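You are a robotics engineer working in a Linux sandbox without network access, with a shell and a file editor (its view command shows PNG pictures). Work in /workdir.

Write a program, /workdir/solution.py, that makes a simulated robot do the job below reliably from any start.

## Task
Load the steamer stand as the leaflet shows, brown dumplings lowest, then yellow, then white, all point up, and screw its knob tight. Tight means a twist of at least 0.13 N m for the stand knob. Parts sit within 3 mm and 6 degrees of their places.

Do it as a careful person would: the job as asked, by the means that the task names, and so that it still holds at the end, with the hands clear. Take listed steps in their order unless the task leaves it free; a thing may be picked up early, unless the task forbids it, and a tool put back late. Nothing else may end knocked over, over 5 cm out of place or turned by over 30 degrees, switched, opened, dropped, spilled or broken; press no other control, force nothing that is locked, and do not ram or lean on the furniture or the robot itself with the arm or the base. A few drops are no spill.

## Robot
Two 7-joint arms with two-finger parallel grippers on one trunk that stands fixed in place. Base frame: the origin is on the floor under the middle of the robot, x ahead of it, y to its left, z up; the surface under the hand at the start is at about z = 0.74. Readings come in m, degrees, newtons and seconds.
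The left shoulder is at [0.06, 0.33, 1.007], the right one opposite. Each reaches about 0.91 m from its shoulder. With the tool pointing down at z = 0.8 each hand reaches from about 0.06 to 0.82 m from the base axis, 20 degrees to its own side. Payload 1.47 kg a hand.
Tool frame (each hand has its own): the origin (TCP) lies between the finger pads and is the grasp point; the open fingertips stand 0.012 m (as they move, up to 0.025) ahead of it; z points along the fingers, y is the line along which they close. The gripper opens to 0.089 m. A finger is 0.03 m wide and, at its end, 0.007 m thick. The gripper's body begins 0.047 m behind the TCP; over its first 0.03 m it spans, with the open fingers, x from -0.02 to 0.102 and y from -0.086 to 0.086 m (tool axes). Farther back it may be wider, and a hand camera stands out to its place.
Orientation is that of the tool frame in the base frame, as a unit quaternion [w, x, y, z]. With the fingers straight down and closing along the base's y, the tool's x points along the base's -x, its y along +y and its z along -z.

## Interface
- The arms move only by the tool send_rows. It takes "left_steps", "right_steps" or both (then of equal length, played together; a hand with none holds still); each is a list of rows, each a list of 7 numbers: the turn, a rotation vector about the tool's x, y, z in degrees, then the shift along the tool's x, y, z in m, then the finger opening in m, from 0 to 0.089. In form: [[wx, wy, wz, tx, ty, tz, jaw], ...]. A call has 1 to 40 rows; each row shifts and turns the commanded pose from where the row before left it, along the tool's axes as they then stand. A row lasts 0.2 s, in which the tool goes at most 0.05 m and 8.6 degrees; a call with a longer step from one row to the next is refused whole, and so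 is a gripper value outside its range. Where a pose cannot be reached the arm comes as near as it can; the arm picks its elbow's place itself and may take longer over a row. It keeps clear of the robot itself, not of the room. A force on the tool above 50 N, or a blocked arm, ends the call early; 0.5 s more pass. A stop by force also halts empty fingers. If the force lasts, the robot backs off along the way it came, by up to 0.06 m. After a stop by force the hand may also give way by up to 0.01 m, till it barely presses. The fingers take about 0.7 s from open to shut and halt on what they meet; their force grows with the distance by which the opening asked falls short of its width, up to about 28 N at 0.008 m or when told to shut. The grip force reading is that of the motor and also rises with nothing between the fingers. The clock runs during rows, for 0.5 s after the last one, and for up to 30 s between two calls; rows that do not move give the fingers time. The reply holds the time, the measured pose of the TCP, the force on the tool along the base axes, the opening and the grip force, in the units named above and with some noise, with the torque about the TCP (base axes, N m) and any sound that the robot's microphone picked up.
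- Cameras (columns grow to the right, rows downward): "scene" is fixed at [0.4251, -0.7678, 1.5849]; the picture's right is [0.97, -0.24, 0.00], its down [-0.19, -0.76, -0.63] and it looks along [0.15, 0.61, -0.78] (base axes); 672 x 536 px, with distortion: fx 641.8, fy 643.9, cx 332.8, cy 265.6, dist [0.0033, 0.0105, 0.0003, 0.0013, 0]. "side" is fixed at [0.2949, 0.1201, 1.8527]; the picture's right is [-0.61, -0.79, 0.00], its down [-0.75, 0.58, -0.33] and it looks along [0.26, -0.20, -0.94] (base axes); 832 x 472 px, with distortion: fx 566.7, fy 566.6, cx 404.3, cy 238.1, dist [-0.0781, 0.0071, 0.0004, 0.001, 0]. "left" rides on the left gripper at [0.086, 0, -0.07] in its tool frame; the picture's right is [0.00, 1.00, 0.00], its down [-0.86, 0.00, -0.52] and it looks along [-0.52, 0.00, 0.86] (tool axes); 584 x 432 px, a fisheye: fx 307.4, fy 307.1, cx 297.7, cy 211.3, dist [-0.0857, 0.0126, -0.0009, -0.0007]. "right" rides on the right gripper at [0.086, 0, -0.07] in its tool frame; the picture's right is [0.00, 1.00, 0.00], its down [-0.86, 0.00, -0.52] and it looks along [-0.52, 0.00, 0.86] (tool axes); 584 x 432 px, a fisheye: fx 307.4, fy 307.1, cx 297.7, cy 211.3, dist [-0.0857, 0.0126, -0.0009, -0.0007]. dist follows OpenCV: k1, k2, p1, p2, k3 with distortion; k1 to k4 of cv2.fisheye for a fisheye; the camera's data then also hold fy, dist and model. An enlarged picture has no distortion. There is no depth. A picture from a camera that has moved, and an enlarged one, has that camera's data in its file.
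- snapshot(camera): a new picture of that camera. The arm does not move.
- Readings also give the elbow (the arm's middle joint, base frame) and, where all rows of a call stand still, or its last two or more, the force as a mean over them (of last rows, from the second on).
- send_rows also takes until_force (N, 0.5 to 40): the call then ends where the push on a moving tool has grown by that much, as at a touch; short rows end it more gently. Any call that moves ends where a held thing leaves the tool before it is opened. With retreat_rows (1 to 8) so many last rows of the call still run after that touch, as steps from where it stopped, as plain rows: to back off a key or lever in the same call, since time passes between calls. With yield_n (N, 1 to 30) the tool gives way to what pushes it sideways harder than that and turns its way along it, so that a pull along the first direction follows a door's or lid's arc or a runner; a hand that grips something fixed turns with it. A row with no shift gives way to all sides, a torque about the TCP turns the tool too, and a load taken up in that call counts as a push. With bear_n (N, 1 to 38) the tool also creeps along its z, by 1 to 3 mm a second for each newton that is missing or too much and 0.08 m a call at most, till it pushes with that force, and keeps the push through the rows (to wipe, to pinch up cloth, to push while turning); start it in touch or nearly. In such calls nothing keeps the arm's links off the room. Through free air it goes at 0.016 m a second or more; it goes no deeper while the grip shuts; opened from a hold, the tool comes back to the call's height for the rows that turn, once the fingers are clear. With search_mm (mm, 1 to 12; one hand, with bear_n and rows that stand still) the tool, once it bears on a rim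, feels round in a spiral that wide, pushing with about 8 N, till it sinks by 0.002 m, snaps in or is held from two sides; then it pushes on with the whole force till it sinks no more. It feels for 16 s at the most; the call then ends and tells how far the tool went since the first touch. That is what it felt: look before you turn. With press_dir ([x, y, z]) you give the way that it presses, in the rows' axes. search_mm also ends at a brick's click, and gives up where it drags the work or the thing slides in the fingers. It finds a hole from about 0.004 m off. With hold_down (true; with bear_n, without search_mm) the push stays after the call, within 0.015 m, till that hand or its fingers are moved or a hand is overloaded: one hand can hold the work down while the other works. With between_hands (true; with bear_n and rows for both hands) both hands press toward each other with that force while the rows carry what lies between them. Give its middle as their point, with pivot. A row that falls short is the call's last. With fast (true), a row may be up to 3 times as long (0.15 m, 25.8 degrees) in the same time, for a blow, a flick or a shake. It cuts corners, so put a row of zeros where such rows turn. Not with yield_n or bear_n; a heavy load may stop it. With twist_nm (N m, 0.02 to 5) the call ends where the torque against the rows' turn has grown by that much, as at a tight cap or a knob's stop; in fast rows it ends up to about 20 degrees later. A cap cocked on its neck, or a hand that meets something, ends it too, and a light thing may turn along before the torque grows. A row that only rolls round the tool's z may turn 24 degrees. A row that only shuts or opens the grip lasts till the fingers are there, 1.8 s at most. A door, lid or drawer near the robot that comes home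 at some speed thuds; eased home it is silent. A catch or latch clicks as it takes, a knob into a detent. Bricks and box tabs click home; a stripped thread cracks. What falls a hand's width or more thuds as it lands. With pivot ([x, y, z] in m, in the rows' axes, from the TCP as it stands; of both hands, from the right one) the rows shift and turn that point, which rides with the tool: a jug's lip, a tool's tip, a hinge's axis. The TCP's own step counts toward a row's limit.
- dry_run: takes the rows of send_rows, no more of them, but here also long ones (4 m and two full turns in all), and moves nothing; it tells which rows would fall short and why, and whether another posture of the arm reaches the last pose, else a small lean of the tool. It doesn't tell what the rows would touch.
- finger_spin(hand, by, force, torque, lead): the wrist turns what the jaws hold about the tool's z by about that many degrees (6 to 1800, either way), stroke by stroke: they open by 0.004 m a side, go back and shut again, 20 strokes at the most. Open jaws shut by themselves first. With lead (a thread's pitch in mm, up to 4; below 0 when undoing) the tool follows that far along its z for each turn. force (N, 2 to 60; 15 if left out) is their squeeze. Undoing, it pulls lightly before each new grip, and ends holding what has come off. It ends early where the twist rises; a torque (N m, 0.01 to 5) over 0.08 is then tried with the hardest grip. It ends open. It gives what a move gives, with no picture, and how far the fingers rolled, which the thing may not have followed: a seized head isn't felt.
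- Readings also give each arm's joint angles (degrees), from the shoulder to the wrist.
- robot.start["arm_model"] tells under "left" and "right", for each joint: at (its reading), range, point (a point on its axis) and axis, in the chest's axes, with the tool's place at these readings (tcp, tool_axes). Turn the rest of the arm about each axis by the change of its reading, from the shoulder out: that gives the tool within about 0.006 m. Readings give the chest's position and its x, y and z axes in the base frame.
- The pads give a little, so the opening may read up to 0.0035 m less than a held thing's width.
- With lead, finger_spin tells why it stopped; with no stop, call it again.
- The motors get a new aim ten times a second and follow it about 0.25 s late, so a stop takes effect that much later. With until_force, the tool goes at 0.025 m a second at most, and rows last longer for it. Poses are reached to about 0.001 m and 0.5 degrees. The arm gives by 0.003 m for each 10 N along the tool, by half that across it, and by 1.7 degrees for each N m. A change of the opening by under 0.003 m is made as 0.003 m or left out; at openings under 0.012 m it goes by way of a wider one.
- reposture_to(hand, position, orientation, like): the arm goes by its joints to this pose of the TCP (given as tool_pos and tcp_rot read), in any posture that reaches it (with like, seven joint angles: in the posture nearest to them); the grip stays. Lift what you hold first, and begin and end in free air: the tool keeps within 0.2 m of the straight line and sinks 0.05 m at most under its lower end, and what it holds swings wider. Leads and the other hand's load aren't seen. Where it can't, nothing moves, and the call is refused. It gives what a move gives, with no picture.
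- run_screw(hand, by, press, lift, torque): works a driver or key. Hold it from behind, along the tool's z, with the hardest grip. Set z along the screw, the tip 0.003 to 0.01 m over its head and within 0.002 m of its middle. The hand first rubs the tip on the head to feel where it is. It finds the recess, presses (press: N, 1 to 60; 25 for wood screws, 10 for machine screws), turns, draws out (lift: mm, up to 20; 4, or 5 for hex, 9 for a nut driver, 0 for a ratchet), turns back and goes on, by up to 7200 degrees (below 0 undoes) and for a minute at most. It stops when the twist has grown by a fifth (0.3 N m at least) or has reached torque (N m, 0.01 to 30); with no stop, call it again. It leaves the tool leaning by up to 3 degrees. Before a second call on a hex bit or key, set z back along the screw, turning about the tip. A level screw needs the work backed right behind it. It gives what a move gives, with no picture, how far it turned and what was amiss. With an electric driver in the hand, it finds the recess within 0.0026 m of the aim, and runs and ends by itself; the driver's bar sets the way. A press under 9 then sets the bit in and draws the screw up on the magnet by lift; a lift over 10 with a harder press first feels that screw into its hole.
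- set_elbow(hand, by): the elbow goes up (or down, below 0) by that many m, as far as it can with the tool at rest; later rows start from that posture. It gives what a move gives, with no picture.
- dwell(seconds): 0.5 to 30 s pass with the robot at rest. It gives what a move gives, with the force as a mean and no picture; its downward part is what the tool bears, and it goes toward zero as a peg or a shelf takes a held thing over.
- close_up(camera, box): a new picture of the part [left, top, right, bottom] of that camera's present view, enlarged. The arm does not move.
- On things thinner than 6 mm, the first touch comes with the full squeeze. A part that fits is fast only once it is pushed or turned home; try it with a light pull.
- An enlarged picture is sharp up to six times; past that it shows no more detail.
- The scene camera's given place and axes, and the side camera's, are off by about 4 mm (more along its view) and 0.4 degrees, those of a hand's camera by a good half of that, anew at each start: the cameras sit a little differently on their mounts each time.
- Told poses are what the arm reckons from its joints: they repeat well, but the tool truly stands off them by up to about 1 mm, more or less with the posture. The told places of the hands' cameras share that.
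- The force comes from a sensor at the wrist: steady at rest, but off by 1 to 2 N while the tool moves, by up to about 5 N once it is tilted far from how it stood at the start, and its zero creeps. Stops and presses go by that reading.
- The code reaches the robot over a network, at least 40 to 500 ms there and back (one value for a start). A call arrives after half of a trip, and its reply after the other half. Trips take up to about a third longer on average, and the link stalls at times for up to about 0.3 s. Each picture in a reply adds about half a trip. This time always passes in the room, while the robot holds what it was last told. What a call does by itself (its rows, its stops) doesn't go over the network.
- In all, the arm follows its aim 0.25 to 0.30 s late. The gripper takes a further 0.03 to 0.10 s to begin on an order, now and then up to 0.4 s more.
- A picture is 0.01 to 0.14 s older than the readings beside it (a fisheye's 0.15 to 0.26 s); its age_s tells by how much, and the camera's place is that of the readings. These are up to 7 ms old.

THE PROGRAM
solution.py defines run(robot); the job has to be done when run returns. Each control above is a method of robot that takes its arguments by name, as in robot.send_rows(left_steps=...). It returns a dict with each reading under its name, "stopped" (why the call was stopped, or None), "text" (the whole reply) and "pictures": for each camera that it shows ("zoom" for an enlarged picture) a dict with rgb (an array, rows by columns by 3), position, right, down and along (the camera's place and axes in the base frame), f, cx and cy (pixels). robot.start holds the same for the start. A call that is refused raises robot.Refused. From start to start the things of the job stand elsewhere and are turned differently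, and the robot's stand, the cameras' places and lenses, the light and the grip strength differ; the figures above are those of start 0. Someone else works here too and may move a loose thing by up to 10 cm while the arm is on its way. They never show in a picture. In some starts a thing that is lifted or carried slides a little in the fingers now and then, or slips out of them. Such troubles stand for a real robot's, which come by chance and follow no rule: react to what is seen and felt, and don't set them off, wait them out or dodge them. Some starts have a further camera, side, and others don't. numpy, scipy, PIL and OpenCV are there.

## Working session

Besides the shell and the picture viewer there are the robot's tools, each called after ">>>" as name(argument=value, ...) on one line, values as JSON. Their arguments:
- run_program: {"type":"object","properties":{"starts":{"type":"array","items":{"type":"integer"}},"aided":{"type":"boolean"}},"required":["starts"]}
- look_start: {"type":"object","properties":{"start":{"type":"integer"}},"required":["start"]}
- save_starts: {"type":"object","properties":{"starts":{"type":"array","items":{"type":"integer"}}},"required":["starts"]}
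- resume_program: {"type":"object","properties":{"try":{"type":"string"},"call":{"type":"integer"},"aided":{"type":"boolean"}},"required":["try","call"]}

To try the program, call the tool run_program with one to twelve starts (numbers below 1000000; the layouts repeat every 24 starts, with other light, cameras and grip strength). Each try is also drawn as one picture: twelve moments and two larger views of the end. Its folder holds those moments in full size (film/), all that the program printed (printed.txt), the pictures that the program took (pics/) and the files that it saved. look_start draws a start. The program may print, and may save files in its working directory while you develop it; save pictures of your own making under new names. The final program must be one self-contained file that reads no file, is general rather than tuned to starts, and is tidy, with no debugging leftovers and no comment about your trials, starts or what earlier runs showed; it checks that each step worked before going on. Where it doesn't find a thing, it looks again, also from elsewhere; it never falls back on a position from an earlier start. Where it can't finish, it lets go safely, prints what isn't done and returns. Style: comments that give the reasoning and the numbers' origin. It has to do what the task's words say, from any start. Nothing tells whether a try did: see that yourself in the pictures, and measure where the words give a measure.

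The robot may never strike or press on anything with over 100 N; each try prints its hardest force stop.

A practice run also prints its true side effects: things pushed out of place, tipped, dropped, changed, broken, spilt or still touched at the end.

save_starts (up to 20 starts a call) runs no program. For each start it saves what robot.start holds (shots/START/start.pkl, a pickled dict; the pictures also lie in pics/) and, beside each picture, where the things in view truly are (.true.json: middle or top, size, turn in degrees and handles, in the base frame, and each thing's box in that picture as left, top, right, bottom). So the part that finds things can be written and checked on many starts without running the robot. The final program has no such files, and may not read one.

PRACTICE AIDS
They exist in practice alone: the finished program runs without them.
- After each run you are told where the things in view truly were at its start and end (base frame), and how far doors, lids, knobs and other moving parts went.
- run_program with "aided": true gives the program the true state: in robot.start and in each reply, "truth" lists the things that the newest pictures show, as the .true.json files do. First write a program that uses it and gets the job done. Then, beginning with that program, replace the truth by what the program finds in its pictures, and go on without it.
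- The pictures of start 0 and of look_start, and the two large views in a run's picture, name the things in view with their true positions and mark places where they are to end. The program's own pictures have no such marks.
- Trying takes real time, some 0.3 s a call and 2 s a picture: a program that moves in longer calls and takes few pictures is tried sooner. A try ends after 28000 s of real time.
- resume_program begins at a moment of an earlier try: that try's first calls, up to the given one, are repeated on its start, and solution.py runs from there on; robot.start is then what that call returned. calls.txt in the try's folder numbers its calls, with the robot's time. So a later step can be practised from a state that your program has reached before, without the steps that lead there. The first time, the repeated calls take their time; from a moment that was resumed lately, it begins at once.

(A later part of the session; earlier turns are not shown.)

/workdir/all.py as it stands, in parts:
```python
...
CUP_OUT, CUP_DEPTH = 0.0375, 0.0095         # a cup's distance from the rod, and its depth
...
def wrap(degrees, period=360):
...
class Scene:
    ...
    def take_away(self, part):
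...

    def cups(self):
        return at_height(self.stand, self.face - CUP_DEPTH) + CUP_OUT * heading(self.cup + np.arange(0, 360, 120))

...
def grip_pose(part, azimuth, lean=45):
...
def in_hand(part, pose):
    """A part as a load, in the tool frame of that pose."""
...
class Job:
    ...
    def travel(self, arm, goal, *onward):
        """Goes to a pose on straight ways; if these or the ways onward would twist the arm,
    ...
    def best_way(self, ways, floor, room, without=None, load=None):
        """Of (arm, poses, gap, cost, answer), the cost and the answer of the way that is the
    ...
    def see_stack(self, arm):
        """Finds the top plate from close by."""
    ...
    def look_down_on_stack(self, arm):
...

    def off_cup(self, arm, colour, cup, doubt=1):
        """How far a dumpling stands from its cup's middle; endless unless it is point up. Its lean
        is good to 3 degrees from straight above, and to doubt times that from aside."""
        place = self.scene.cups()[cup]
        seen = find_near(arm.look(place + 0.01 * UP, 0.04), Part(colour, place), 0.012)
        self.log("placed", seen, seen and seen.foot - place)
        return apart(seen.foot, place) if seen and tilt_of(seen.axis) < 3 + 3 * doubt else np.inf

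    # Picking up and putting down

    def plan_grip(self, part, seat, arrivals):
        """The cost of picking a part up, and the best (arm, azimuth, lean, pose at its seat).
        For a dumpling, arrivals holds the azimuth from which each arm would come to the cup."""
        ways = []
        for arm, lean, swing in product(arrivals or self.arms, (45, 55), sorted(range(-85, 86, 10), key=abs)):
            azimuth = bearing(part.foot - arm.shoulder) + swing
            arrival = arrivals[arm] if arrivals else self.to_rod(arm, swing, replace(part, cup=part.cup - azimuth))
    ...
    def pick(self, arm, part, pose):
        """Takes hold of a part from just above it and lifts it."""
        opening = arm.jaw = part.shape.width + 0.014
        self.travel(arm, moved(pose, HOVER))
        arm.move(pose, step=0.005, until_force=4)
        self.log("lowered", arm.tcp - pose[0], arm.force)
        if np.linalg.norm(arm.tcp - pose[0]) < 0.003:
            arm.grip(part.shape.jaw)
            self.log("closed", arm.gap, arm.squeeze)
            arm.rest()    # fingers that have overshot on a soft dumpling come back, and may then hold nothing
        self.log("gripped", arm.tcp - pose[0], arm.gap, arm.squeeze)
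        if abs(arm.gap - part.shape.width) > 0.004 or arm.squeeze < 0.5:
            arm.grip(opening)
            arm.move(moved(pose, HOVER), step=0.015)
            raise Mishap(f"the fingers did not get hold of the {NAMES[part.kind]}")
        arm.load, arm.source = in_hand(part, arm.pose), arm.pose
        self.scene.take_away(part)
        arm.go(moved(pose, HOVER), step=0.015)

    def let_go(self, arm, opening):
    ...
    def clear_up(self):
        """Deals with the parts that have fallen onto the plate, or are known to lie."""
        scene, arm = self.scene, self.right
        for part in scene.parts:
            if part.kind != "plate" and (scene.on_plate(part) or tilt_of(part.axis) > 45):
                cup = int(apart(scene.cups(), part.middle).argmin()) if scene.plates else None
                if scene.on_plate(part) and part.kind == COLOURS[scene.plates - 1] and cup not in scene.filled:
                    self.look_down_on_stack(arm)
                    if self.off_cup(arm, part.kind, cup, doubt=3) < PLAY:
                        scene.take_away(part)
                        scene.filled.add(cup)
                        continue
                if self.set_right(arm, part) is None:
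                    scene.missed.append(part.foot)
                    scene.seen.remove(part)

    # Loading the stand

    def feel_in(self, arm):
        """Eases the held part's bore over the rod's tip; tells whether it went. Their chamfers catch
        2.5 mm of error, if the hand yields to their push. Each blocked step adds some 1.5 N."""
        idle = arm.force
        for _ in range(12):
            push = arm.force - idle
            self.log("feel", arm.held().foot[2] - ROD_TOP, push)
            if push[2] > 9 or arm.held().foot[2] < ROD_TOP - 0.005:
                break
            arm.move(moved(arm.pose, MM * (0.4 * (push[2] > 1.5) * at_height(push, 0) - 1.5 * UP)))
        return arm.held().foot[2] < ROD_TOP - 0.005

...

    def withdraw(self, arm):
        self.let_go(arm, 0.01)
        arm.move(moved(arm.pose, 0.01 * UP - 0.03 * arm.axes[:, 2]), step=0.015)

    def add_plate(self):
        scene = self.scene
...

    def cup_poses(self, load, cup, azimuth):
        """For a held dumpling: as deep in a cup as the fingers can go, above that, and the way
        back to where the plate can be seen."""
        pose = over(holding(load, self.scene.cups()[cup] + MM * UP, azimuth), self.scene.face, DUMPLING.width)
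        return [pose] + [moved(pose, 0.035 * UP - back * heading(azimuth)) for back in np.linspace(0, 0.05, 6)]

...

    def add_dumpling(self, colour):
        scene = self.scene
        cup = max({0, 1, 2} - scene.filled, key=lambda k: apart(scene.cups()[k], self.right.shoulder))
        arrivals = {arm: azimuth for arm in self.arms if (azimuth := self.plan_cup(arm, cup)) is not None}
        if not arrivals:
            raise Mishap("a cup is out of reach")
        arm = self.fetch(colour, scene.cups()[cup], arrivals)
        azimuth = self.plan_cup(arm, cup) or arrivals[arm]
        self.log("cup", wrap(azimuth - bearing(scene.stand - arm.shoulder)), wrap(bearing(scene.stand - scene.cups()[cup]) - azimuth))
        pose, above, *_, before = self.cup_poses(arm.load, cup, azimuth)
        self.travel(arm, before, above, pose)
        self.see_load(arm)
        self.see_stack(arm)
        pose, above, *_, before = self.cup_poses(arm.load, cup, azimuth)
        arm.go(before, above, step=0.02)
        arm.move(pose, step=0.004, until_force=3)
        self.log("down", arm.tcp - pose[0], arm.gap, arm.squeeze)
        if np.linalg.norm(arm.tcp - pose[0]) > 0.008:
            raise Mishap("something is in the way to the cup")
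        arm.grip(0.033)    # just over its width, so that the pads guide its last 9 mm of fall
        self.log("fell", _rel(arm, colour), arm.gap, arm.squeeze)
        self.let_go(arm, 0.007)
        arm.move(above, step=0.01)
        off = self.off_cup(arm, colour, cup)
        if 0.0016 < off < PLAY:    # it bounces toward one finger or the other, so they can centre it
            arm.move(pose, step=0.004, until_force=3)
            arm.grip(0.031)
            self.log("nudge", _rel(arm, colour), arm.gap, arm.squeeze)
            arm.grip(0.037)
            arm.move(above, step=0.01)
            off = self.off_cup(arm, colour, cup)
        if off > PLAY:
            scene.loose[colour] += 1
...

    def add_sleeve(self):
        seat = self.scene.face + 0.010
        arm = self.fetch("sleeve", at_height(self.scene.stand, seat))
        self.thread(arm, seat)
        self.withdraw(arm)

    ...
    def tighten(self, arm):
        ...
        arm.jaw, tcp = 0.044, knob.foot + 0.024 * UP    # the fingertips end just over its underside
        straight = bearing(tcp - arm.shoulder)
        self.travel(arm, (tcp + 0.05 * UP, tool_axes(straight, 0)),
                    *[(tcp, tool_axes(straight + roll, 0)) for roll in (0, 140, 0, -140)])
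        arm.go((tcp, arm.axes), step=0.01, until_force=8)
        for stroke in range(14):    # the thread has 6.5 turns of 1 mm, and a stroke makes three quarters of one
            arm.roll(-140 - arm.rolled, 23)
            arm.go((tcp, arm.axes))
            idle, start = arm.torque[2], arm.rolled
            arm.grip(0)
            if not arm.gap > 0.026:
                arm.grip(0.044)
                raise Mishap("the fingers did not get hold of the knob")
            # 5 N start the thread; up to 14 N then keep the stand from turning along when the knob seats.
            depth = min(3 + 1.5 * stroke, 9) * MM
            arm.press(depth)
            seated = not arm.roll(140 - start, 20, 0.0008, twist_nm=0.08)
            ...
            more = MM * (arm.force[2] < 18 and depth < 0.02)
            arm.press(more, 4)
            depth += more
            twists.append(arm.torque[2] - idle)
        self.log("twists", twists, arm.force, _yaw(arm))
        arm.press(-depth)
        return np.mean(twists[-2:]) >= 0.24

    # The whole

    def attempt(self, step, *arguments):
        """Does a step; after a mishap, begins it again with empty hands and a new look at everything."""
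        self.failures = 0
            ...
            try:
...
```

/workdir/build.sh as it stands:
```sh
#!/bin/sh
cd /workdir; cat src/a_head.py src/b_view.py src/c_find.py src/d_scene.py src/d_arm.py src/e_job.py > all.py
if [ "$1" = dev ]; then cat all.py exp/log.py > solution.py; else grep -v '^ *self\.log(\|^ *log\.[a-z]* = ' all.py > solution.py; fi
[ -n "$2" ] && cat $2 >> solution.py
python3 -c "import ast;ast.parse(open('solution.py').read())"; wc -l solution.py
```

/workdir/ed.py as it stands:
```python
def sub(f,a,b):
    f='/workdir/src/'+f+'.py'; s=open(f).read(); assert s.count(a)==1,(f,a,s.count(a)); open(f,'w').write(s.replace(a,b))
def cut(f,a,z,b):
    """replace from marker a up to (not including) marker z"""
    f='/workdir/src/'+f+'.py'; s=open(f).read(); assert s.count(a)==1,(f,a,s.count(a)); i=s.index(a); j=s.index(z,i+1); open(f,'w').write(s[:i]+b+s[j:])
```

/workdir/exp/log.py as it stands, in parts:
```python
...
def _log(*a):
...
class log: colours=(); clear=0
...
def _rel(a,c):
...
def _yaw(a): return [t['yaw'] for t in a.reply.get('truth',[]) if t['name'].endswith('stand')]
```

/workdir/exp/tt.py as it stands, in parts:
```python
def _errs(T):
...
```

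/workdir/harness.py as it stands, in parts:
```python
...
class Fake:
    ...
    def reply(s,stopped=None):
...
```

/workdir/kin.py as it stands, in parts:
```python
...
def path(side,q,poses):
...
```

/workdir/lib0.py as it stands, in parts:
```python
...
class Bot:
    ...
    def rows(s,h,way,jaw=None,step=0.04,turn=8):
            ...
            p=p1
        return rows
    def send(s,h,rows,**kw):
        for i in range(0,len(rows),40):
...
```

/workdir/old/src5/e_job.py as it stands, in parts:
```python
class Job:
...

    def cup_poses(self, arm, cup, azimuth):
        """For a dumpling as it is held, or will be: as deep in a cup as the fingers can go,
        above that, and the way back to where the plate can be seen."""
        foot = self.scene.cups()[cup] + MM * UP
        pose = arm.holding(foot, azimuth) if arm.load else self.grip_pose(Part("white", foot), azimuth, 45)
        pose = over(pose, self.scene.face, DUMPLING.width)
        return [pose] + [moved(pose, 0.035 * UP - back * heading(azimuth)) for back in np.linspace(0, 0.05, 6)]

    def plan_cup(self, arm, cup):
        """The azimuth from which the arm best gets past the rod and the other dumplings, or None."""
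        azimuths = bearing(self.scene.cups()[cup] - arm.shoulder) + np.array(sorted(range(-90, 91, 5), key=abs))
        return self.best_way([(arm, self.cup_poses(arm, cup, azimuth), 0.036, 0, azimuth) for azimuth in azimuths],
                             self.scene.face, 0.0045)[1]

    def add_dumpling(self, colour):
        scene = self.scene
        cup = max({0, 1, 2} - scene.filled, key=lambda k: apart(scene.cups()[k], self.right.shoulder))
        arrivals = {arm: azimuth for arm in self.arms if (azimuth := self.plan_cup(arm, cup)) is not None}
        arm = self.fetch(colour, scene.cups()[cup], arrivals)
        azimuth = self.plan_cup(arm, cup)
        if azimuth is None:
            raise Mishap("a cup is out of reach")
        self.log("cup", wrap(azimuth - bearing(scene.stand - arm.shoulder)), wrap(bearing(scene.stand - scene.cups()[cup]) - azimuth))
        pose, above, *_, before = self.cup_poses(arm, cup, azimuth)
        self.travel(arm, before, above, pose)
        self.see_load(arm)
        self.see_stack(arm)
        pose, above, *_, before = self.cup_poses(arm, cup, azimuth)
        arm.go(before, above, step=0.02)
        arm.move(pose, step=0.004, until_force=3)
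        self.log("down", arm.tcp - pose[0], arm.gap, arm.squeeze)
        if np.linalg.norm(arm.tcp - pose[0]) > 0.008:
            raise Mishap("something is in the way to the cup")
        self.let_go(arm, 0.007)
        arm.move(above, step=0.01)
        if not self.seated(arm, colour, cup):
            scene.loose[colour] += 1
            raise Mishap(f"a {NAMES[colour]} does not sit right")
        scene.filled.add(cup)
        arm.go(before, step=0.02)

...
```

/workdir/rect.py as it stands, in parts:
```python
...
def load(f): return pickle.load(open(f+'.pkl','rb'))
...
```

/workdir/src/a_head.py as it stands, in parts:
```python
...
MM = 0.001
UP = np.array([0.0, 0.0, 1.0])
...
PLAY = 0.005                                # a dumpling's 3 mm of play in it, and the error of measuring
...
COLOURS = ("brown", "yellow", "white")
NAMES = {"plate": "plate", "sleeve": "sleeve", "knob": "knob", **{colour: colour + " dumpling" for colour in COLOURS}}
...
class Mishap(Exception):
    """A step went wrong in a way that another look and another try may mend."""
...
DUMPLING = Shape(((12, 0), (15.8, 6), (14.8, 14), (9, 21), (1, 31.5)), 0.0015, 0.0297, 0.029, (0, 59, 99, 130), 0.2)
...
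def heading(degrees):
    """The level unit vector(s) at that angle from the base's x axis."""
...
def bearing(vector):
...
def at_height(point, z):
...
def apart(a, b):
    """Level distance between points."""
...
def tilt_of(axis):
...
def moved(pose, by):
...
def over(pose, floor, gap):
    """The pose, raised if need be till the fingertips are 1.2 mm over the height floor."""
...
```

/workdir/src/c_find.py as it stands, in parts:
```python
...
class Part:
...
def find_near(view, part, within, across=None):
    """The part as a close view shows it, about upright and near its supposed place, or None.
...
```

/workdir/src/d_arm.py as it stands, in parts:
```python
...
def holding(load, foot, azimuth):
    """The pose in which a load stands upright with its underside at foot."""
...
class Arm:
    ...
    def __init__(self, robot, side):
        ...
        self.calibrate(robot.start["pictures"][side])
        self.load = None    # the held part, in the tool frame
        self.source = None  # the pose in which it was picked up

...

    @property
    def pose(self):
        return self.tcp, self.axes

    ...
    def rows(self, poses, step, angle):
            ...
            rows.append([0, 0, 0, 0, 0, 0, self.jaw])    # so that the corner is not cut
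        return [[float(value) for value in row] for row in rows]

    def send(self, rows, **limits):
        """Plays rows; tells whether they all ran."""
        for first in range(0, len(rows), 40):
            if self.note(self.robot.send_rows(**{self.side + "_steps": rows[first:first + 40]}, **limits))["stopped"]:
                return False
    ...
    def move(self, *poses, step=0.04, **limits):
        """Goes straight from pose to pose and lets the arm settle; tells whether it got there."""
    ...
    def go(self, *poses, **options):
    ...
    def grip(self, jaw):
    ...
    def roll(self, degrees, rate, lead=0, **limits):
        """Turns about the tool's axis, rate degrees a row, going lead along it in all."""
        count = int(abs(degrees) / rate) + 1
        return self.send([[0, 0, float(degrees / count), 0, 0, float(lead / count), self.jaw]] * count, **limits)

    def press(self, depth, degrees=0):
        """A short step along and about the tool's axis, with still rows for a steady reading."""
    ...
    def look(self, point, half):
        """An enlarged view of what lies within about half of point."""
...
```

```bash
cd /workdir && cp -r src old/src8b && cat > /tmp/e.py <<'EOF'
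import sys; sys.path.insert(0,'/workdir')
from ed import *
cut('d_arm','    def press(self, depth, degrees=0):','    @property\n    def rolled','''    def press(self, push, degrees=0):
        """Steps till the hand presses straight down with that force, first turning about its axis.
        The arm gives by 0.7 mm a newton downward and by 0.3 across. It steps along with whatever
        pushes it aside, since 2 N on the rod rock the stand and shake the dumplings about."""
        for _ in range(6):
            excess = self.force - self.idle - push * UP
            if not degrees and np.linalg.norm(excess / (1, 1, 2)) < 1:
                break
            step = self.axes.T @ np.clip(excess * (0.3, 0.3, 0.7), -4, 4) * MM
            self.send([[0, 0, degrees / 2, *step / 2, self.jaw]] * 2 + [[0, 0, 0, 0, 0, 0, self.jaw]] * 2)
            degrees = 0

''')
sub('d_arm','''        return [[float(value) for value in row] for row in rows]
''','''        return rows
''')
sub('d_arm','''        for first in range(0, len(rows), 40):
''','''        rows = np.array(rows, float).tolist()
        for first in range(0, len(rows), 40):
''')
sub('d_arm','[[0, 0, float(degrees / count), 0, 0, float(lead / count), self.jaw]]','[[0, 0, degrees / count, 0, 0, lead / count, self.jaw]]')
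sub('d_arm','''        self.load = None    # the held part''','''        self.idle = self.force  # the force that is read while nothing is touched; it varies with the posture
        self.load = None    # the held part''')

cut('e_job','    def off_cup(self','    # Picking up and putting down','''    def off_cup(self, arm, colour, cup, doubt=1):
        """The way from a cup's middle to the dumpling in it; None unless one stands there point up.
        Its lean is good to 3 degrees from straight above, and to doubt times that from aside."""
        place = self.scene.cups()[cup]
        seen = find_near(arm.look(place + 0.01 * UP, 0.04), Part(colour, place), 0.012)
        self.log("placed", seen, seen and seen.foot - place)
        if seen and tilt_of(seen.axis) < 3 + 3 * doubt and apart(seen.foot, place) < PLAY:
            return at_height(seen.foot - place, 0)
        return None

''')
sub('e_job','if self.off_cup(arm, part.kind, cup, doubt=3) < PLAY:','if self.off_cup(arm, part.kind, cup, doubt=3) is not None:')
sub('e_job','''        idle = arm.force
        for _ in range(12):
            push = arm.force - idle
''','''        arm.idle = arm.force
        for _ in range(12):
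            push = arm.force - arm.idle
''')
sub('e_job','''    def withdraw(self, arm):
        self.let_go(arm, 0.01)
''','''    def withdraw(self, arm):
        arm.press(0)
        self.log("eased", arm.force - arm.idle, _errs(arm))
        self.let_go(arm, 0.01)
''')
cut('e_job','    def cup_poses(self','    def add_dumpling','''    def cup_poses(self, arm, cup, azimuth):
        """For a dumpling as the arm holds it or will: as deep in a cup as the fingers can go,
        above that, and the way back to where the plate can be seen."""
        pose = holding(arm.load or WELL_HELD, self.scene.cups()[cup] + MM * UP, azimuth)
        pose = over(pose, self.scene.face, DUMPLING.width)
        return [pose] + [moved(pose, 0.035 * UP - back * heading(azimuth)) for back in np.linspace(0, 0.05, 6)]

    def plan_cup(self, arm, cup):
        """The azimuth from which a dumpling best gets past the rod and the other dumplings;
        None if there is none."""
        ways = []
        for swing in sorted(range(-90, 91, 5), key=abs):
            azimuth = bearing(self.scene.cups()[cup] - arm.shoulder) + swing
            cost = 0.5 * bool(arm.load and swing * arm.swing(arm.pose) < 0)
            ways.append((arm, self.cup_poses(arm, cup, azimuth), 0.036, cost, azimuth))
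        return self.best_way(ways, self.scene.face, 0.0045, load=arm.load or WELL_HELD)[1]

    def centre(self, arm, colour, cup, azimuth):
        """From just above a cup, checks that its dumpling stands point up. It has 3 mm of play there,
        all that the task allows, so it is slid to within 1.3 mm of the middle, as near as can be seen."""
        pose, above, *_, before = self.cup_poses(arm, cup, azimuth)
        error = self.off_cup(arm, colour, cup)
        for _ in range(3):
            if error is None or np.linalg.norm(error) < 0.0013:
                break
            arm.move(moved(above, error - 0.02 * UP), step=0.01)
            arm.move(moved(pose, error), step=0.004, until_force=3)
            arm.grip(DUMPLING.jaw)
            self.log("nudge", _rel(arm, colour), arm.gap, arm.squeeze, arm.tcp - pose[0] - error)
            arm.move((at_height(pose[0], arm.tcp[2]), arm.axes), until_force=3)
            self.log("slid", _rel(arm, colour), arm.gap, arm.squeeze, arm.tcp - pose[0])
            arm.grip(0.037)
            arm.move(above, step=0.01)
            error = self.off_cup(arm, colour, cup)
        if error is None:
            raise Mishap(f"a {NAMES[colour]} does not sit right")
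        self.scene.set_filled(cup, True)
        arm.go(before, step=0.02)

''')
sub('e_job','''        pose, above, *_, before = self.cup_poses(arm.load, cup, azimuth)
        self.travel''','''        pose, above, *_, before = self.cup_poses(arm, cup, azimuth)
        self.travel''')
sub('e_job','self.cup_poses(arm.load, cup, azimuth)\n        arm.go','self.cup_poses(arm, cup, azimuth)\n        arm.go')
cut('e_job','''        arm.move(above, step=0.01)
        off = self.off_cup(arm, colour, cup)
        if 0.0016''','    def add_sleeve','''        scene.loose[colour] += 1    # till it is seen to sit right
        arm.move(above, step=0.01)
        self.centre(arm, colour, cup, azimuth)

    def fill_plate(self, colour):
        scene, arm = self.scene, self.right
        while len(scene.filled) < 3:
            self.add_dumpling(colour)
            self.failures = 0
        self.look_down_on_stack(arm)    # the last chance to mend what the next plate covers
        errors = [self.off_cup(arm, colour, cup, doubt=3) for cup in range(3)]
        for cup, error in enumerate(errors):
            scene.set_filled(cup, error is not None)
        if len(scene.filled) < 3:
            raise Mishap(f"a {NAMES[colour]} has been disturbed")
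        for cup in [cup for cup, error in enumerate(errors) if np.linalg.norm(error) > 0.0026]:
            scene.set_filled(cup, False)
            if (azimuth := self.plan_cup(arm, cup)) is None:
                scene.set_filled(cup, True)
                continue
            pose, above, *_, before = self.cup_poses(arm, cup, azimuth)
            arm.jaw = 0.037
            self.travel(arm, before, above, pose)
            self.see_stack(arm)
            arm.go(self.cup_poses(arm, cup, azimuth)[1], step=0.02)
            self.centre(arm, colour, cup, azimuth)

''')
sub('e_job','''                        scene.take_away(part)
                        scene.filled.add(cup)
''','''                        scene.seen.remove(part)
                        scene.set_filled(cup, True)
''')
sub('d_scene','''    def cups(self):''','''    def set_filled(self, cup, filled):
        """A dumpling counts either as sitting in its cup or as loose."""
        self.loose[COLOURS[self.plates - 1]] += (cup in self.filled) - filled
        self.filled = self.filled | {cup} if filled else self.filled - {cup}

    def cups(self):''')
cut('e_job','''            idle, start = arm.torque[2], arm.rolled''','    # The whole','''            arm.idle, idle_twist, start = arm.force, arm.torque[2], arm.rolled
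            arm.grip(0)
            if not arm.gap > 0.026:
                arm.grip(0.044)
                raise Mishap("the fingers did not get hold of the knob")
            # 5 N start the thread; up to 14 N then keep the stand from turning along when the knob seats.
            arm.press(min(5 + 2 * stroke, 14))
            self.log("pressed", arm.force - arm.idle, arm.tcp - tcp)
            seated = not arm.roll(140 - start, 20, 0.0008, twist_nm=0.08)
            tcp = tcp - (arm.rolled - start) / 360 * MM * UP
            self.log("stroke", arm.rolled, arm.gap, arm.force - arm.idle, arm.torque[2], idle_twist, _yaw(arm), arm.tcp - tcp)
            tight = seated and self.last_twist(arm, idle_twist)
            arm.press(0)
            arm.grip(0.044)
            self.log("errs", _errs(arm))
            if tight:
                arm.go(moved(arm.pose, 0.06 * UP))
                return arm.roll(-arm.rolled, 23)
        raise Mishap("the knob does not come tight")

    def last_twist(self, arm, idle_twist):
        """Turns the seated knob on till it resists with 0.24 N m, well over the 0.13 asked for and the
        readings' noise of 0.02. Tells whether it did before the wrist's range ended or the fingers slid
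        down. The twist grows by 0.02 N m for each 4 degrees; 10 N of push hold the stand against 0.23 N m."""
        lowest, twists = arm.tcp[2] - 0.004, [0, 0]
        arm.press(17)
        while np.mean(twists[-2:]) < 0.24 and arm.rolled < 165 and arm.tcp[2] > lowest and len(twists) < 90:
            arm.press(17, 4)
            twists.append(arm.torque[2] - idle_twist)
            self.log("twist", twists[-1], arm.rolled, arm.force - arm.idle, arm.tcp, _yaw(arm))
        return np.mean(twists[-2:]) >= 0.24

''')
EOF
python3 /tmp/e.py; grep -n "class Part" -A32 src/c_find.py | head -60; grep -n "^def holding" -B8 -A8 src/d_arm.py src/a_head.py | head -40; grep -n "def in_hand\|def grip_pose\|def holding" src/*.py
```

```text
4:class Part:
5-    kind: str
6-    foot: np.ndarray        # the middle of its underside
7-    score: float = 1.0      # how surely it was seen
8-    axis: np.ndarray = field(default_factory=UP.copy)
9-    cup: float = 0.0        # of a plate: the bearing of one of its cups
10-
11-    @property
12-    def shape(self):
13-        return SHAPES[self.kind]
14-
15-    @property
16-    def radius(self):
17-        return max(self.shape.profile)[0] * MM
18-
19-    @property
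20-    def middle(self):
21-        return self.foot + self.shape.profile[-1][1] / 2 * MM * self.axis
22-
23-    def rings(self, profile=None):
24-        """Points on the circles of its outline, or on others given as (radius, height) in mm."""
25-        radius, height = np.transpose(profile or self.shape.profile)[..., None, None] * MM
26-        return self.foot + (radius * heading(np.arange(0, 360, 10)) + height * UP) @ upright(self.axis)
27-
28-
29-def resting(kind, place, axis=UP):
30-    """A part with its middle over place and its lowest point at that height."""
31-    part = Part(kind, np.zeros(3), axis=axis)
32-    return replace(part, foot=place - at_height(part.middle, part.rings()[..., 2].min()))
33-
34-
35-# A plate's twelve steam holes lie in three diamonds between the cups; as complex numbers,
36-# for a cup in the direction 0 (radii and angles measured in pictures from above).
src/d_arm.py-19-
src/d_arm.py-20-
src/d_arm.py-21-def in_hand(part, pose):
src/d_arm.py-22-    """A part as a load, in the tool frame of that pose."""
src/d_arm.py-23-    tcp, axes = pose
src/d_arm.py-24-    return Part(part.kind, axes.T @ (part.foot - tcp), axis=axes.T @ part.axis, cup=part.cup - azimuth_of(pose))
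src/d_arm.py-25-
src/d_arm.py-26-
src/d_arm.py:27:def holding(load, foot, azimuth):
src/d_arm.py-28-    """The pose in which a load stands upright with its underside at foot."""
src/d_arm.py-29-    axes = tool_axes(azimuth)
src/d_arm.py-30-    axes = upright(axes @ load.axis) @ axes
src/d_arm.py-31-    return foot - axes @ load.foot, axes
src/d_arm.py-32-
src/d_arm.py-33-
src/d_arm.py-34-@lru_cache
src/d_arm.py-35-def hand_points(gap):
src/d_arm.py:15:def grip_pose(part, azimuth, lean=45):
src/d_arm.py:21:def in_hand(part, pose):
src/d_arm.py:27:def holding(load, foot, azimuth):
```

```bash
cd /workdir; grep -n "WELL_HELD\|_errs\|set_filled" src/*.py exp/log.py exp/tt.py | cut -c1-150; sed -n 1,34p src/d_arm.py
```

```text
src/d_scene.py:51:    def set_filled(self, cup, filled):
src/e_job.py:325:                        scene.set_filled(cup, True)
src/e_job.py:380:        self.log("eased", arm.force - arm.idle, _errs(arm))
src/e_job.py:405:        pose = holding(arm.load or WELL_HELD, self.scene.cups()[cup] + MM * UP, azimuth)
src/e_job.py:417:        return self.best_way(ways, self.scene.face, 0.0045, load=arm.load or WELL_HELD)[1]
src/e_job.py:438:        self.scene.set_filled(cup, True)
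src/e_job.py:475:            scene.set_filled(cup, error is not None)
src/e_job.py:479:            scene.set_filled(cup, False)
src/e_job.py:481:                scene.set_filled(cup, True)
src/e_job.py:537:            self.log("errs", _errs(arm))
exp/tt.py:2:def _errs(T):
exp/tt.py:16:    _log(_sys._getframe(1).f_code.co_name,'r%.0f'%s.rolled,np.round(s.tcp*1e3,1).tolist().__str__(),np.round(s.force,1).tolist().__str__(
exp/tt.py:30:    _log('final',_errs(robot.snapshot(camera='scene')['truth'])[:90],_errs(robot.snapshot(camera='scene')['truth'])[90:])


def between(start, end, step, angle, least=1):
    """The poses that divide the straight way from start to end, the last being end."""
    spin = turn_between(start[1], end[1])
    count = max(int(max(np.linalg.norm(end[0] - start[0]) / step, np.linalg.norm(spin) / angle) + 1), least)
    return [(start[0] + share * (end[0] - start[0]), start[1] @ turn(share * spin))
            for share in np.arange(1, count + 1) / count]


def azimuth_of(pose):
    return bearing(pose[1][:, 1]) + 90


def grip_pose(part, azimuth, lean=45):
    tcp, axes = corner_pose(part.shape.grip * UP, azimuth, part.shape.width, lean)
    tip = upright(part.axis).T
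    return part.foot + tip @ tcp, tip @ axes


def in_hand(part, pose):
    """A part as a load, in the tool frame of that pose."""
    tcp, axes = pose
    return Part(part.kind, axes.T @ (part.foot - tcp), axis=axes.T @ part.axis, cup=part.cup - azimuth_of(pose))


def holding(load, foot, azimuth):
    """The pose in which a load stands upright with its underside at foot."""
    axes = tool_axes(azimuth)
    axes = upright(axes @ load.axis) @ axes
    return foot - axes @ load.foot, axes


@lru_cache
```

```bash
cd /workdir && cat > /tmp/e.py <<'EOF'
import sys; sys.path.insert(0,'/workdir')
from ed import *
sub('d_arm','''def holding(load, foot, azimuth):''','''# A dumpling as it sits in the fingers unless it has slid.
WELL_HELD = in_hand(Part("white", np.zeros(3)), grip_pose(Part("white", np.zeros(3)), 0))


def holding(load, foot, azimuth):''')
cut('e_job','''        for cup in [cup for cup, error in enumerate(errors) if''','    def add_sleeve','''        for cup, error in enumerate(errors):
            if np.linalg.norm(error) > 0.0026:
                self.centre_anew(arm, colour, cup)

    def centre_anew(self, arm, colour, cup):
        """Comes back to a dumpling that has got to its cup's wall."""
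        self.scene.set_filled(cup, False)    # so that it is no obstacle
        if (azimuth := self.plan_cup(arm, cup)) is not None:
            pose, above, *_, before = self.cup_poses(arm, cup, azimuth)
            arm.jaw = 0.037
            self.travel(arm, before, above, pose)
            self.see_stack(arm)
            arm.go(self.cup_poses(arm, cup, azimuth)[1], step=0.02)
            self.centre(arm, colour, cup, azimuth)
        self.scene.set_filled(cup, True)

''')
EOF
python3 /tmp/e.py; cat >> exp/log.py <<'EOF'
def _errs(a):
    T=a.reply.get('truth',[]); P=[t for t in T if 'plate' in t['name']]; out={}
    for t in T:
        if 'dumpling' not in t['name']: continue
        c=np.array(t['centre']); p=[p for p in P if apart(p['centre'],c)<.05 and 0<c[2]-p['centre'][2]<.012]
        if not p: continue
        p=p[0]; cups=np.array(p['centre'])+CUP_OUT*heading(p['yaw']+90+np.arange(0,360,120)); k=apart(cups,c).argmin()
        out[t['name'][0],int(round(wrap(bearing(cups[k]-p['centre'])-95)/120))]=np.hypot(*(c-cups[k])[:2])*1e3
    return ' '.join('%s%.1f'%(k[0],v) for k,v in sorted(out.items()))
EOF
./build.sh dev; cat harness.py | head -60; timeout 500 python3 harness.py 1 2>&1 | tail -8
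```

```text
1704 solution.py
import sys,pickle,time
import kin
src=''.join(open(f'/workdir/src/{f}.py').read() for f in 'a_head b_view c_find d_scene d_arm e_job'.split()); exec(src)
class log: pass
_rel=_yaw=lambda *a:0
import os; SW=eval(os.environ.get('SW','1,0')); CALM=float(os.environ.get('CALM',.85)); J3=int(os.environ.get('J3',130))
np.set_printoptions(precision=2,suppress=True,linewidth=200)
class Fake:
    class Refused(Exception): pass
    def __init__(s,n):
        s.start=dict(pickle.load(open(f'shots/{n%16}/start.pkl','rb'))); s.q={h:np.array(s.start[h+'_joint angles']) for h in('left','right')}
        s.pose={h:kin.fk(h,s.q[h])[:2] for h in s.q}; s.gap={h:.089 for h in s.q}; s.start.update(s.reply()); s.rec=[]; s.rep=[]; s.strokes=0; s.calls=0; s.sw=[]; s.hops=[]
    def reply(s,stopped=None):
        r=dict(stopped=stopped)
        for h in s.q:
            x,y,z,w=Rotation.from_matrix(s.pose[h][1]).as_quat()
            r.update({h+'_tool_pos':s.pose[h][0],h+'_tcp_rot':[w,x,y,z],h+'_wrist_force':[0,0,0],h+'_wrist_torque':[0,0,0],h+'_finger_gap':s.gap[h],h+'_finger_force':2,h+'_joint angles':list(s.q[h]),h+'_elbow':kin.fk(h,s.q[h])[3][3]})
        return r
    def ik(s,h,q,pose,n=3):
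        for _ in range(n):
            x,R,J,pt=kin.fk(h,q); e=np.r_[pose[0]-x,Rotation.from_matrix(pose[1]@R.T).as_rotvec()]
            if np.linalg.norm(e)<2e-4: break
            d=J.T@np.linalg.solve(J@J.T+1e-5*np.eye(6),e); q=q+np.degrees(d*min(1,.25/np.linalg.norm(d)))
        return q,np.linalg.norm(e),J,pt
    def play(s,h,rows):
        q,p,out=s.q[h],s.pose[h],[]
        for r in rows:
            g=(p[0]+p[1]@r[3:6],p[1]@turn(r[:3]))
            for m in between(p,g,.012,3):
                q,e,J,pt=s.ik(h,q,m,6); out.append([*q,e,np.linalg.svd(J)[1][-1],pt[3][2]])
            p=g
        return q,p,np.array(out)
    def dry_run(s,**k):
        (key,rows),=k.items(); o=s.play(key[:-6],rows)[2]
        return {'would fall short':1} if o[:,7].max()>.003 or abs(o[:,:7]).max()>200 else {}
    def send_rows(s,until_force=None,twist_nm=None,**k):
        (key,rows),=k.items(); h=key[:-6]; q0=s.q[h]; s.q[h],s.pose[h],o=s.play(h,rows); s.calls+=1
        f=sys._getframe(1); names=[]
        while f: names.append(f.f_code.co_name); f=f.f_back
        tag='>'.join(n for n in names[:names.index('one')][::-1] if n not in('mv','<module>','run','attempt','send','move','go','one','try_routes','<genexpr>','fill_plate','worker','_bootstrap','mapstar','__init__','_launch','_Popen','start','Pool','_repopulate_pool','_repopulate_pool_static'))
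        s.rec.append((tag,h,abs(o[:,[0,2,4]]).max(),abs(o[:,6]).max(),o[:,8].min(),o[-1,8],np.linalg.norm(np.diff(np.vstack([q0,o[:,:7]]),axis=0),axis=1).sum(),o[:,9].min(),o[:,7].max(),q0,s.q[h]))
        a=s.job.left if h=='left' else s.job.right
        s.gap[h]=max(rows[-1][6],s.width)
        if twist_nm: s.strokes+=1
        return s.reply('twist' if s.strokes>=3 and twist_nm else None)
    def set_elbow(s,hand,by):
        q=s.q[hand]; z=lambda q:kin.fk(hand,q)[3][3][2]; goal=z(q)+by; q0=q
        for _ in range(200):
            n=np.linalg.svd(kin.fk(hand,q)[2])[2][-1]*2; c=max((q+n,q-n),key=lambda c:np.sign(by)*z(c)); c=s.ik(hand,c,s.pose[hand])[0]
            if (z(c)-z(q))*by<=0 or abs(c[::2]).max()>170: break
            q=c
            if (z(q)-goal)*by>0: break
        s.q[hand]=q; s.rep.append((np.linalg.norm(q-q0),0)); s.sw.append(log.sw); s.calls+=1; return s.reply()
    def reposture_to(s,hand,position,orientation,like):
        w,x,y,z=orientation; pose=(np.array(position),Rotation.from_quat([x,y,z,w]).as_matrix()); q0=s.q[hand]
        s.q[hand],e,_,_=s.ik(hand,np.array(like,float),pose,60); assert e<.003,(pose,like)
        if np.linalg.norm(pose[0]-s.pose[hand][0])<.01: s.rep.append((np.linalg.norm(s.q[hand]-q0),np.linalg.norm(kin.fk(hand,(q0+s.q[hand])/2)[0]-pose[0])))
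        else: s.rep.append((-1,0))
        f=sys._getframe(1); names=[]
        while f: names.append(f.f_code.co_name); f=f.f_back
  File "/workdir/harness.py", line 92, in <module>
    res=Pool(2).map(one,list(SC)[:int(sys.argv[1])],1); pickle.dump(res,open('harness.pk','wb'))
    return self._map_async(func, iterable, mapstar, chunksize).get()
           ~~~~~~~~~~~~~~~~~~~~~~~~~~~~~~~~~~~~~~~~~~~~~~~~~~~~~~~^^
    raise self._value
NameError: name '_errs' is not defined
```

```bash
cd /workdir && grep -n "off_cup\|last_twist\|press" harness.py | cut -c1-220; sed -i 's/^_rel=_yaw=/_rel=_yaw=_errs=/' harness.py; sed -n 60,92p harness.py | cut -c1-240
```

```text
7:np.set_printoptions(precision=2,suppress=True,linewidth=200)
69:Job.see_stack=lambda *a:None; Job.last_twist=lambda *a:True
        while f: names.append(f.f_code.co_name); f=f.f_back
        s.hops.append((names[1],names[2],bool(getattr(s.job,hand).load) and getattr(s.job,hand).load.kind,q0,s.q[hand],s.pose[hand],pose,hand))
        s.pose[hand]=pose; s.calls+=1; return s.reply()
SC=pickle.load(open('scenes.pk','rb'))
def find_near(view,part,within,across=None): return replace(part,score=1)
def find_rod(view,near,within): return near,1
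Arm.look=lambda *a:None
def _cal(s,p): s.mount=0; s.fitted=True
Arm.calibrate=_cal
Job.see_stack=lambda *a:None; Job.last_twist=lambda *a:True
Job.log=lambda s,*a:s.robot.bad.append(str(a[1])) if a[0]=='MISHAP' else None
_mv=Arm.move
def mv(s,*poses,**k):
    if s.load and k.get('until_force')==8 and s.tcp[2]-poses[0][0][2]>.009 and sys._getframe(1).f_code.co_name=='thread': poses=(moved(poses[0],.009*UP),)
    return _mv(s,*poses,**k)
Arm.move=mv
_pick=Job.pick
def pick(s,arm,part,pose): s.robot.width=part.shape.width; _pick(s,arm,part,pose)
Job.pick=pick
def one(name):
    n=int(name.split('start')[1]); R=Fake(n); R.width=0; R.bad=[]; job=R.job=Job(R); d=dict(SC[name]); d['seen']=[Part(**p) for p in d['seen']]
    S=Scene.__new__(Scene); vars(S).update(d); S.loose=dict(S.loose)
    def fake_scene(views): return S
    fake_scene.read=S.read=lambda v:True
    globals()['Scene_']=fake_scene
    job.survey=(lambda sv:lambda:(setattr(job,'scene',S),sv()))(job.survey)
    t0=time.process_time()
    import io,contextlib
    with contextlib.redirect_stdout(io.StringIO()): job.run()
    return name,R.rec,R.rep,R.bad,time.process_time()-t0,R.calls,R.hops
if __name__=='__main__':
    from multiprocessing import Pool
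    res=Pool(2).map(one,list(SC)[:int(sys.argv[1])],1); pickle.dump(res,open('harness.pk','wb'))
```

```bash
cd /workdir && sed -i 's/^def find_near(view,part,within,across=None): return replace(part,score=1)/def find_near(view,part,within,across=None): return replace(part,score=1,foot=part.foot+(sys._getframe(1).f_code.co_name=="off_cup")*at_height(np.random.normal(0,.0014,3),0).clip(-.003,.003))/' harness.py && timeout 560 python3 harness.py 2 2>&1 | tail -12 | cut -c1-220; python3 -c "
import pickle,collections
for r in pickle.load(open('/workdir/harness.pk','rb')): print(r[0],r[3],r[5],collections.Counter(t[0] for t in r[1] if 'centre' in t[0]))"
```

```text
25 max j 128 (lpling>fetch>travel>use>park>rise) n>130: 0 smin 0.023 thread dq 67 elbow 1.09 hops 13 [] calls 426 cpu 45 []
28 max j 127 (radd_dumpling>fetch>travel) n>130: 0 smin 0.020 thread dq 64 elbow 1.02 hops 15 [] calls 430 cpu 42 []
034_start25 [] 426 Counter({'add_dumpling>centre': 45, 'add_dumpling>centre>grip': 18})
034_start28 [] 430 Counter({'add_dumpling>centre': 45, 'add_dumpling>centre>grip': 18})
```

```bash
cd /workdir && cat > exp/ca.py <<'EOF'

_fp=Job.fill_plate
def _fill(s,colour):
    _fp(s,colour); _log('ANEW'); s.centre_anew(s.right,colour,COLOURS.index(colour))
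Job.fill_plate=_fill
EOF
./build.sh dev exp/ca.py; cp -r src old/src9
```

```text
1709 solution.py
```

>>> run_program(starts=[74,75,77], aided=true)

```text
start 74: the program ran to its end; ended at 2481 s after 1519 calls; force stops 0; side effects: none; picture: runs/046_start74/film.png
truly, at the start (base frame, m): steamer stand middle [0.664, 0.07, 0.819], turned -93.0 degrees; steamer plate middle [0.572, 0.327, 0.755], turned -79.0 degrees; brown dumpling middle [0.544, -0.089, 0.759], turned 91.0 degrees; brown dumpling middle [0.63, -0.158, 0.759], turned 131.0 degrees; brown dumpling middle [0.859, -0.194, 0.755], turned 105.0 degrees; spacer sleeve middle [0.527, -0.312, 0.755], turned 91.0 degrees; steamer plate middle [0.693, 0.431, 0.755], turned -79.0 degrees; yellow dumpling middle [0.629, -0.088, 0.759], turned 100.0 degrees; yellow dumpling middle [0.697, -0.238, 0.759], turned 63.0 degrees; yellow dumpling middle [0.546, -0.229, 0.759], turned 180.0 degrees; spacer sleeve middle [0.593, -0.311, 0.755], turned 91.0 degrees; steamer plate middle [0.722, 0.274, 0.755], turned -79.0 degrees; white dumpling middle [0.714, -0.087, 0.759], turned 109.0 degrees; white dumpling middle [0.545, -0.159, 0.759], turned 149.0 degrees; white dumpling middle [0.631, -0.228, 0.759], turned -171.0 degrees; spacer sleeve middle [0.659, -0.311, 0.755], turned 91.0 degrees
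truly, at the end (base frame, m): steamer stand middle [0.664, 0.076, 0.819], turned -16.0 degrees; steamer plate middle [0.664, 0.076, 0.809], turned -41.0 degrees; brown dumpling middle [0.625, 0.084, 0.772], turned 148.0 degrees; brown dumpling middle [0.689, 0.106, 0.772], turned -112.0 degrees; brown dumpling middle [0.677, 0.039, 0.772], turned -161.0 degrees; spacer sleeve middle [0.664, 0.077, 0.787], turned -168.0 degrees; steamer plate middle [0.664, 0.076, 0.765], turned -40.0 degrees; yellow dumpling middle [0.691, 0.105, 0.816], turned -153.0 degrees; yellow dumpling middle [0.625, 0.087, 0.816], turned 130.0 degrees; yellow dumpling middle [0.676, 0.041, 0.816], turned -80.0 degrees; spacer sleeve middle [0.664, 0.077, 0.831], turned -168.0 degrees; steamer plate middle [0.663, 0.077, 0.853], turned -42.0 degrees; white dumpling middle [0.691, 0.106, 0.86], turned -140.0 degrees; white dumpling middle [0.675, 0.044, 0.86], turned -121.0 degrees; white dumpling middle [0.626, 0.087, 0.86], turned -108.0 degrees; spacer sleeve middle [0.664, 0.077, 0.875], turned -158.0 degrees
Looking again: the right hand did not get through (stopped in row 5 (right hand): the held thing left the tool; the commanded pose is now the measured one).
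Looking again: the white dumpling is not where it was seen.
Looking again: the knob does not come tight.
Looking again: the knob does not come tight.
The stand is loaded and its knob is tight.

start 75: the program ran to its end; ended at 6295 s after 3940 calls; force stops 0; side effects: none; picture: runs/046_start75/film.png
truly, at the start (base frame, m): steamer stand middle [0.551, -0.021, 0.819], turned -94.0 degrees; steamer plate middle [0.474, 0.252, 0.755], turned -92.0 degrees; brown dumpling middle [0.45, -0.18, 0.759], turned 90.0 degrees; brown dumpling middle [0.535, -0.25, 0.759], turned 130.0 degrees; brown dumpling middle [0.714, -0.142, 0.755], turned 134.0 degrees; spacer sleeve middle [0.43, -0.403, 0.755], turned 90.0 degrees; steamer plate middle [0.633, 0.347, 0.755], turned 8.0 degrees; yellow dumpling middle [0.535, -0.18, 0.759], turned 99.0 degrees; yellow dumpling middle [0.657, -0.408, 0.759], turned 29.0 degrees; yellow dumpling middle [0.45, -0.32, 0.759], turned 179.0 degrees; spacer sleeve middle [0.496, -0.403, 0.755], turned 90.0 degrees; steamer plate middle [0.619, 0.177, 0.755], turned 180.0 degrees; white dumpling middle [0.616, -0.264, 0.759], turned -120.0 degrees; white dumpling middle [0.45, -0.25, 0.759], turned 148.0 degrees; white dumpling middle [0.535, -0.32, 0.759], turned -172.0 degrees; spacer sleeve middle [0.562, -0.403, 0.755], turned 90.0 degrees
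truly, at the end (base frame, m): steamer stand middle [0.558, -0.032, 0.819], turned 23.0 degrees; steamer plate middle [0.557, -0.032, 0.765], turned -2.0 degrees; brown dumpling middle [0.522, -0.048, 0.772], turned -180.0 degrees; brown dumpling middle [0.561, 0.007, 0.772], turned -61.0 degrees; brown dumpling middle [0.59, -0.055, 0.772], turned -103.0 degrees; spacer sleeve middle [0.557, -0.032, 0.875], turned -88.0 degrees; steamer plate middle [0.558, -0.032, 0.853], turned 113.0 degrees; yellow dumpling middle [0.522, -0.046, 0.816], turned -173.0 degrees; yellow dumpling middle [0.587, -0.054, 0.816], turned -180.0 degrees; yellow dumpling middle [0.562, 0.007, 0.816], turned -18.0 degrees; spacer sleeve middle [0.557, -0.032, 0.831], turned -109.0 degrees; steamer plate middle [0.557, -0.032, 0.809], turned -124.0 degrees; white dumpling middle [0.523, -0.045, 0.86], turned -22.0 degrees; white dumpling middle [0.586, -0.055, 0.86], turned -65.0 degrees; white dumpling middle [0.564, 0.006, 0.86], turned -3.0 degrees; spacer sleeve middle [0.557, -0.032, 0.787], turned -119.0 degrees
Looking again: the fingers did not get hold of the brown dumpling.
Looking again: the fingers did not get hold of the brown dumpling.
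Looking again: the fingers did not get hold of the white dumpling.
Looking again: the knob does not come tight.
Looking again: the knob does not come tight.
Looking again: the knob does not come tight.
Looking again: the knob does not come tight.
Looking again: the knob does not come tight.
Looking again: the knob does not come tight.
Looking again: the knob does not come tight.
Looking again: the knob is not on the rod.
Looking again: no knob is in sight and in reach.
Looking again: no knob is in sight and in reach.
Looking again: no knob is in sight and in reach.
Looking again: no knob is in sight and in reach.
Not done: the knob.

start 77: the program ran to its end; ended at 1192 s after 792 calls; force stops 0; side effects: none; picture: runs/046_start77/film.png
truly, at the start (base frame, m): steamer stand middle [0.594, 0.107, 0.819], turned -7.0 degrees; steamer plate middle [0.536, 0.366, 0.755], turned -94.0 degrees; brown dumpling middle [0.488, -0.049, 0.759], turned 92.0 degrees; brown dumpling middle [0.576, -0.116, 0.759], turned 132.0 degrees; brown dumpling middle [0.708, -0.224, 0.759], turned 129.0 degrees; spacer sleeve middle [0.477, -0.273, 0.755], turned 92.0 degrees; steamer plate middle [0.679, 0.436, 0.755], turned -94.0 degrees; yellow dumpling middle [0.573, -0.046, 0.759], turned 101.0 degrees; yellow dumpling middle [0.824, -0.184, 0.755], turned 61.0 degrees; yellow dumpling middle [0.494, -0.189, 0.759], turned -179.0 degrees; spacer sleeve middle [0.543, -0.27, 0.755], turned 92.0 degrees; steamer plate middle [0.668, 0.276, 0.755], turned -94.0 degrees; white dumpling middle [0.759, -0.063, 0.755], turned -147.0 degrees; white dumpling middle [0.491, -0.119, 0.759], turned 150.0 degrees; white dumpling middle [0.579, -0.186, 0.759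], turned -170.0 degrees; spacer sleeve middle [0.609, -0.268, 0.755], turned 92.0 degrees
truly, at the end (base frame, m): steamer stand middle [0.592, 0.108, 0.819], turned -4.0 degrees; steamer plate middle [0.593, 0.108, 0.809], turned -109.0 degrees; brown dumpling middle [0.565, 0.083, 0.772], turned 95.0 degrees; brown dumpling middle [0.628, 0.097, 0.772], turned -166.0 degrees; brown dumpling middle [0.584, 0.146, 0.772], turned 106.0 degrees; spacer sleeve middle [0.593, 0.109, 0.875], turned 141.0 degrees; steamer plate middle [0.593, 0.108, 0.853], turned -109.0 degrees; yellow dumpling middle [0.587, 0.146, 0.816], turned 83.0 degrees; yellow dumpling middle [0.565, 0.083, 0.816], turned 75.0 degrees; yellow dumpling middle [0.628, 0.097, 0.816], turned -140.0 degrees; spacer sleeve middle [0.593, 0.108, 0.831], turned 73.0 degrees; steamer plate middle [0.592, 0.108, 0.765], turned -108.0 degrees; white dumpling middle [0.564, 0.084, 0.86], turned -144.0 degrees; white dumpling middle [0.629, 0.096, 0.86], turned -177.0 degrees; white dumpling middle [0.587, 0.145, 0.86], turned -172.0 degrees; spacer sleeve middle [0.593, 0.109, 0.787], turned 120.0 degrees
Looking again: the fingers did not get hold of the sleeve.
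The stand is loaded and its knob is tight.
```

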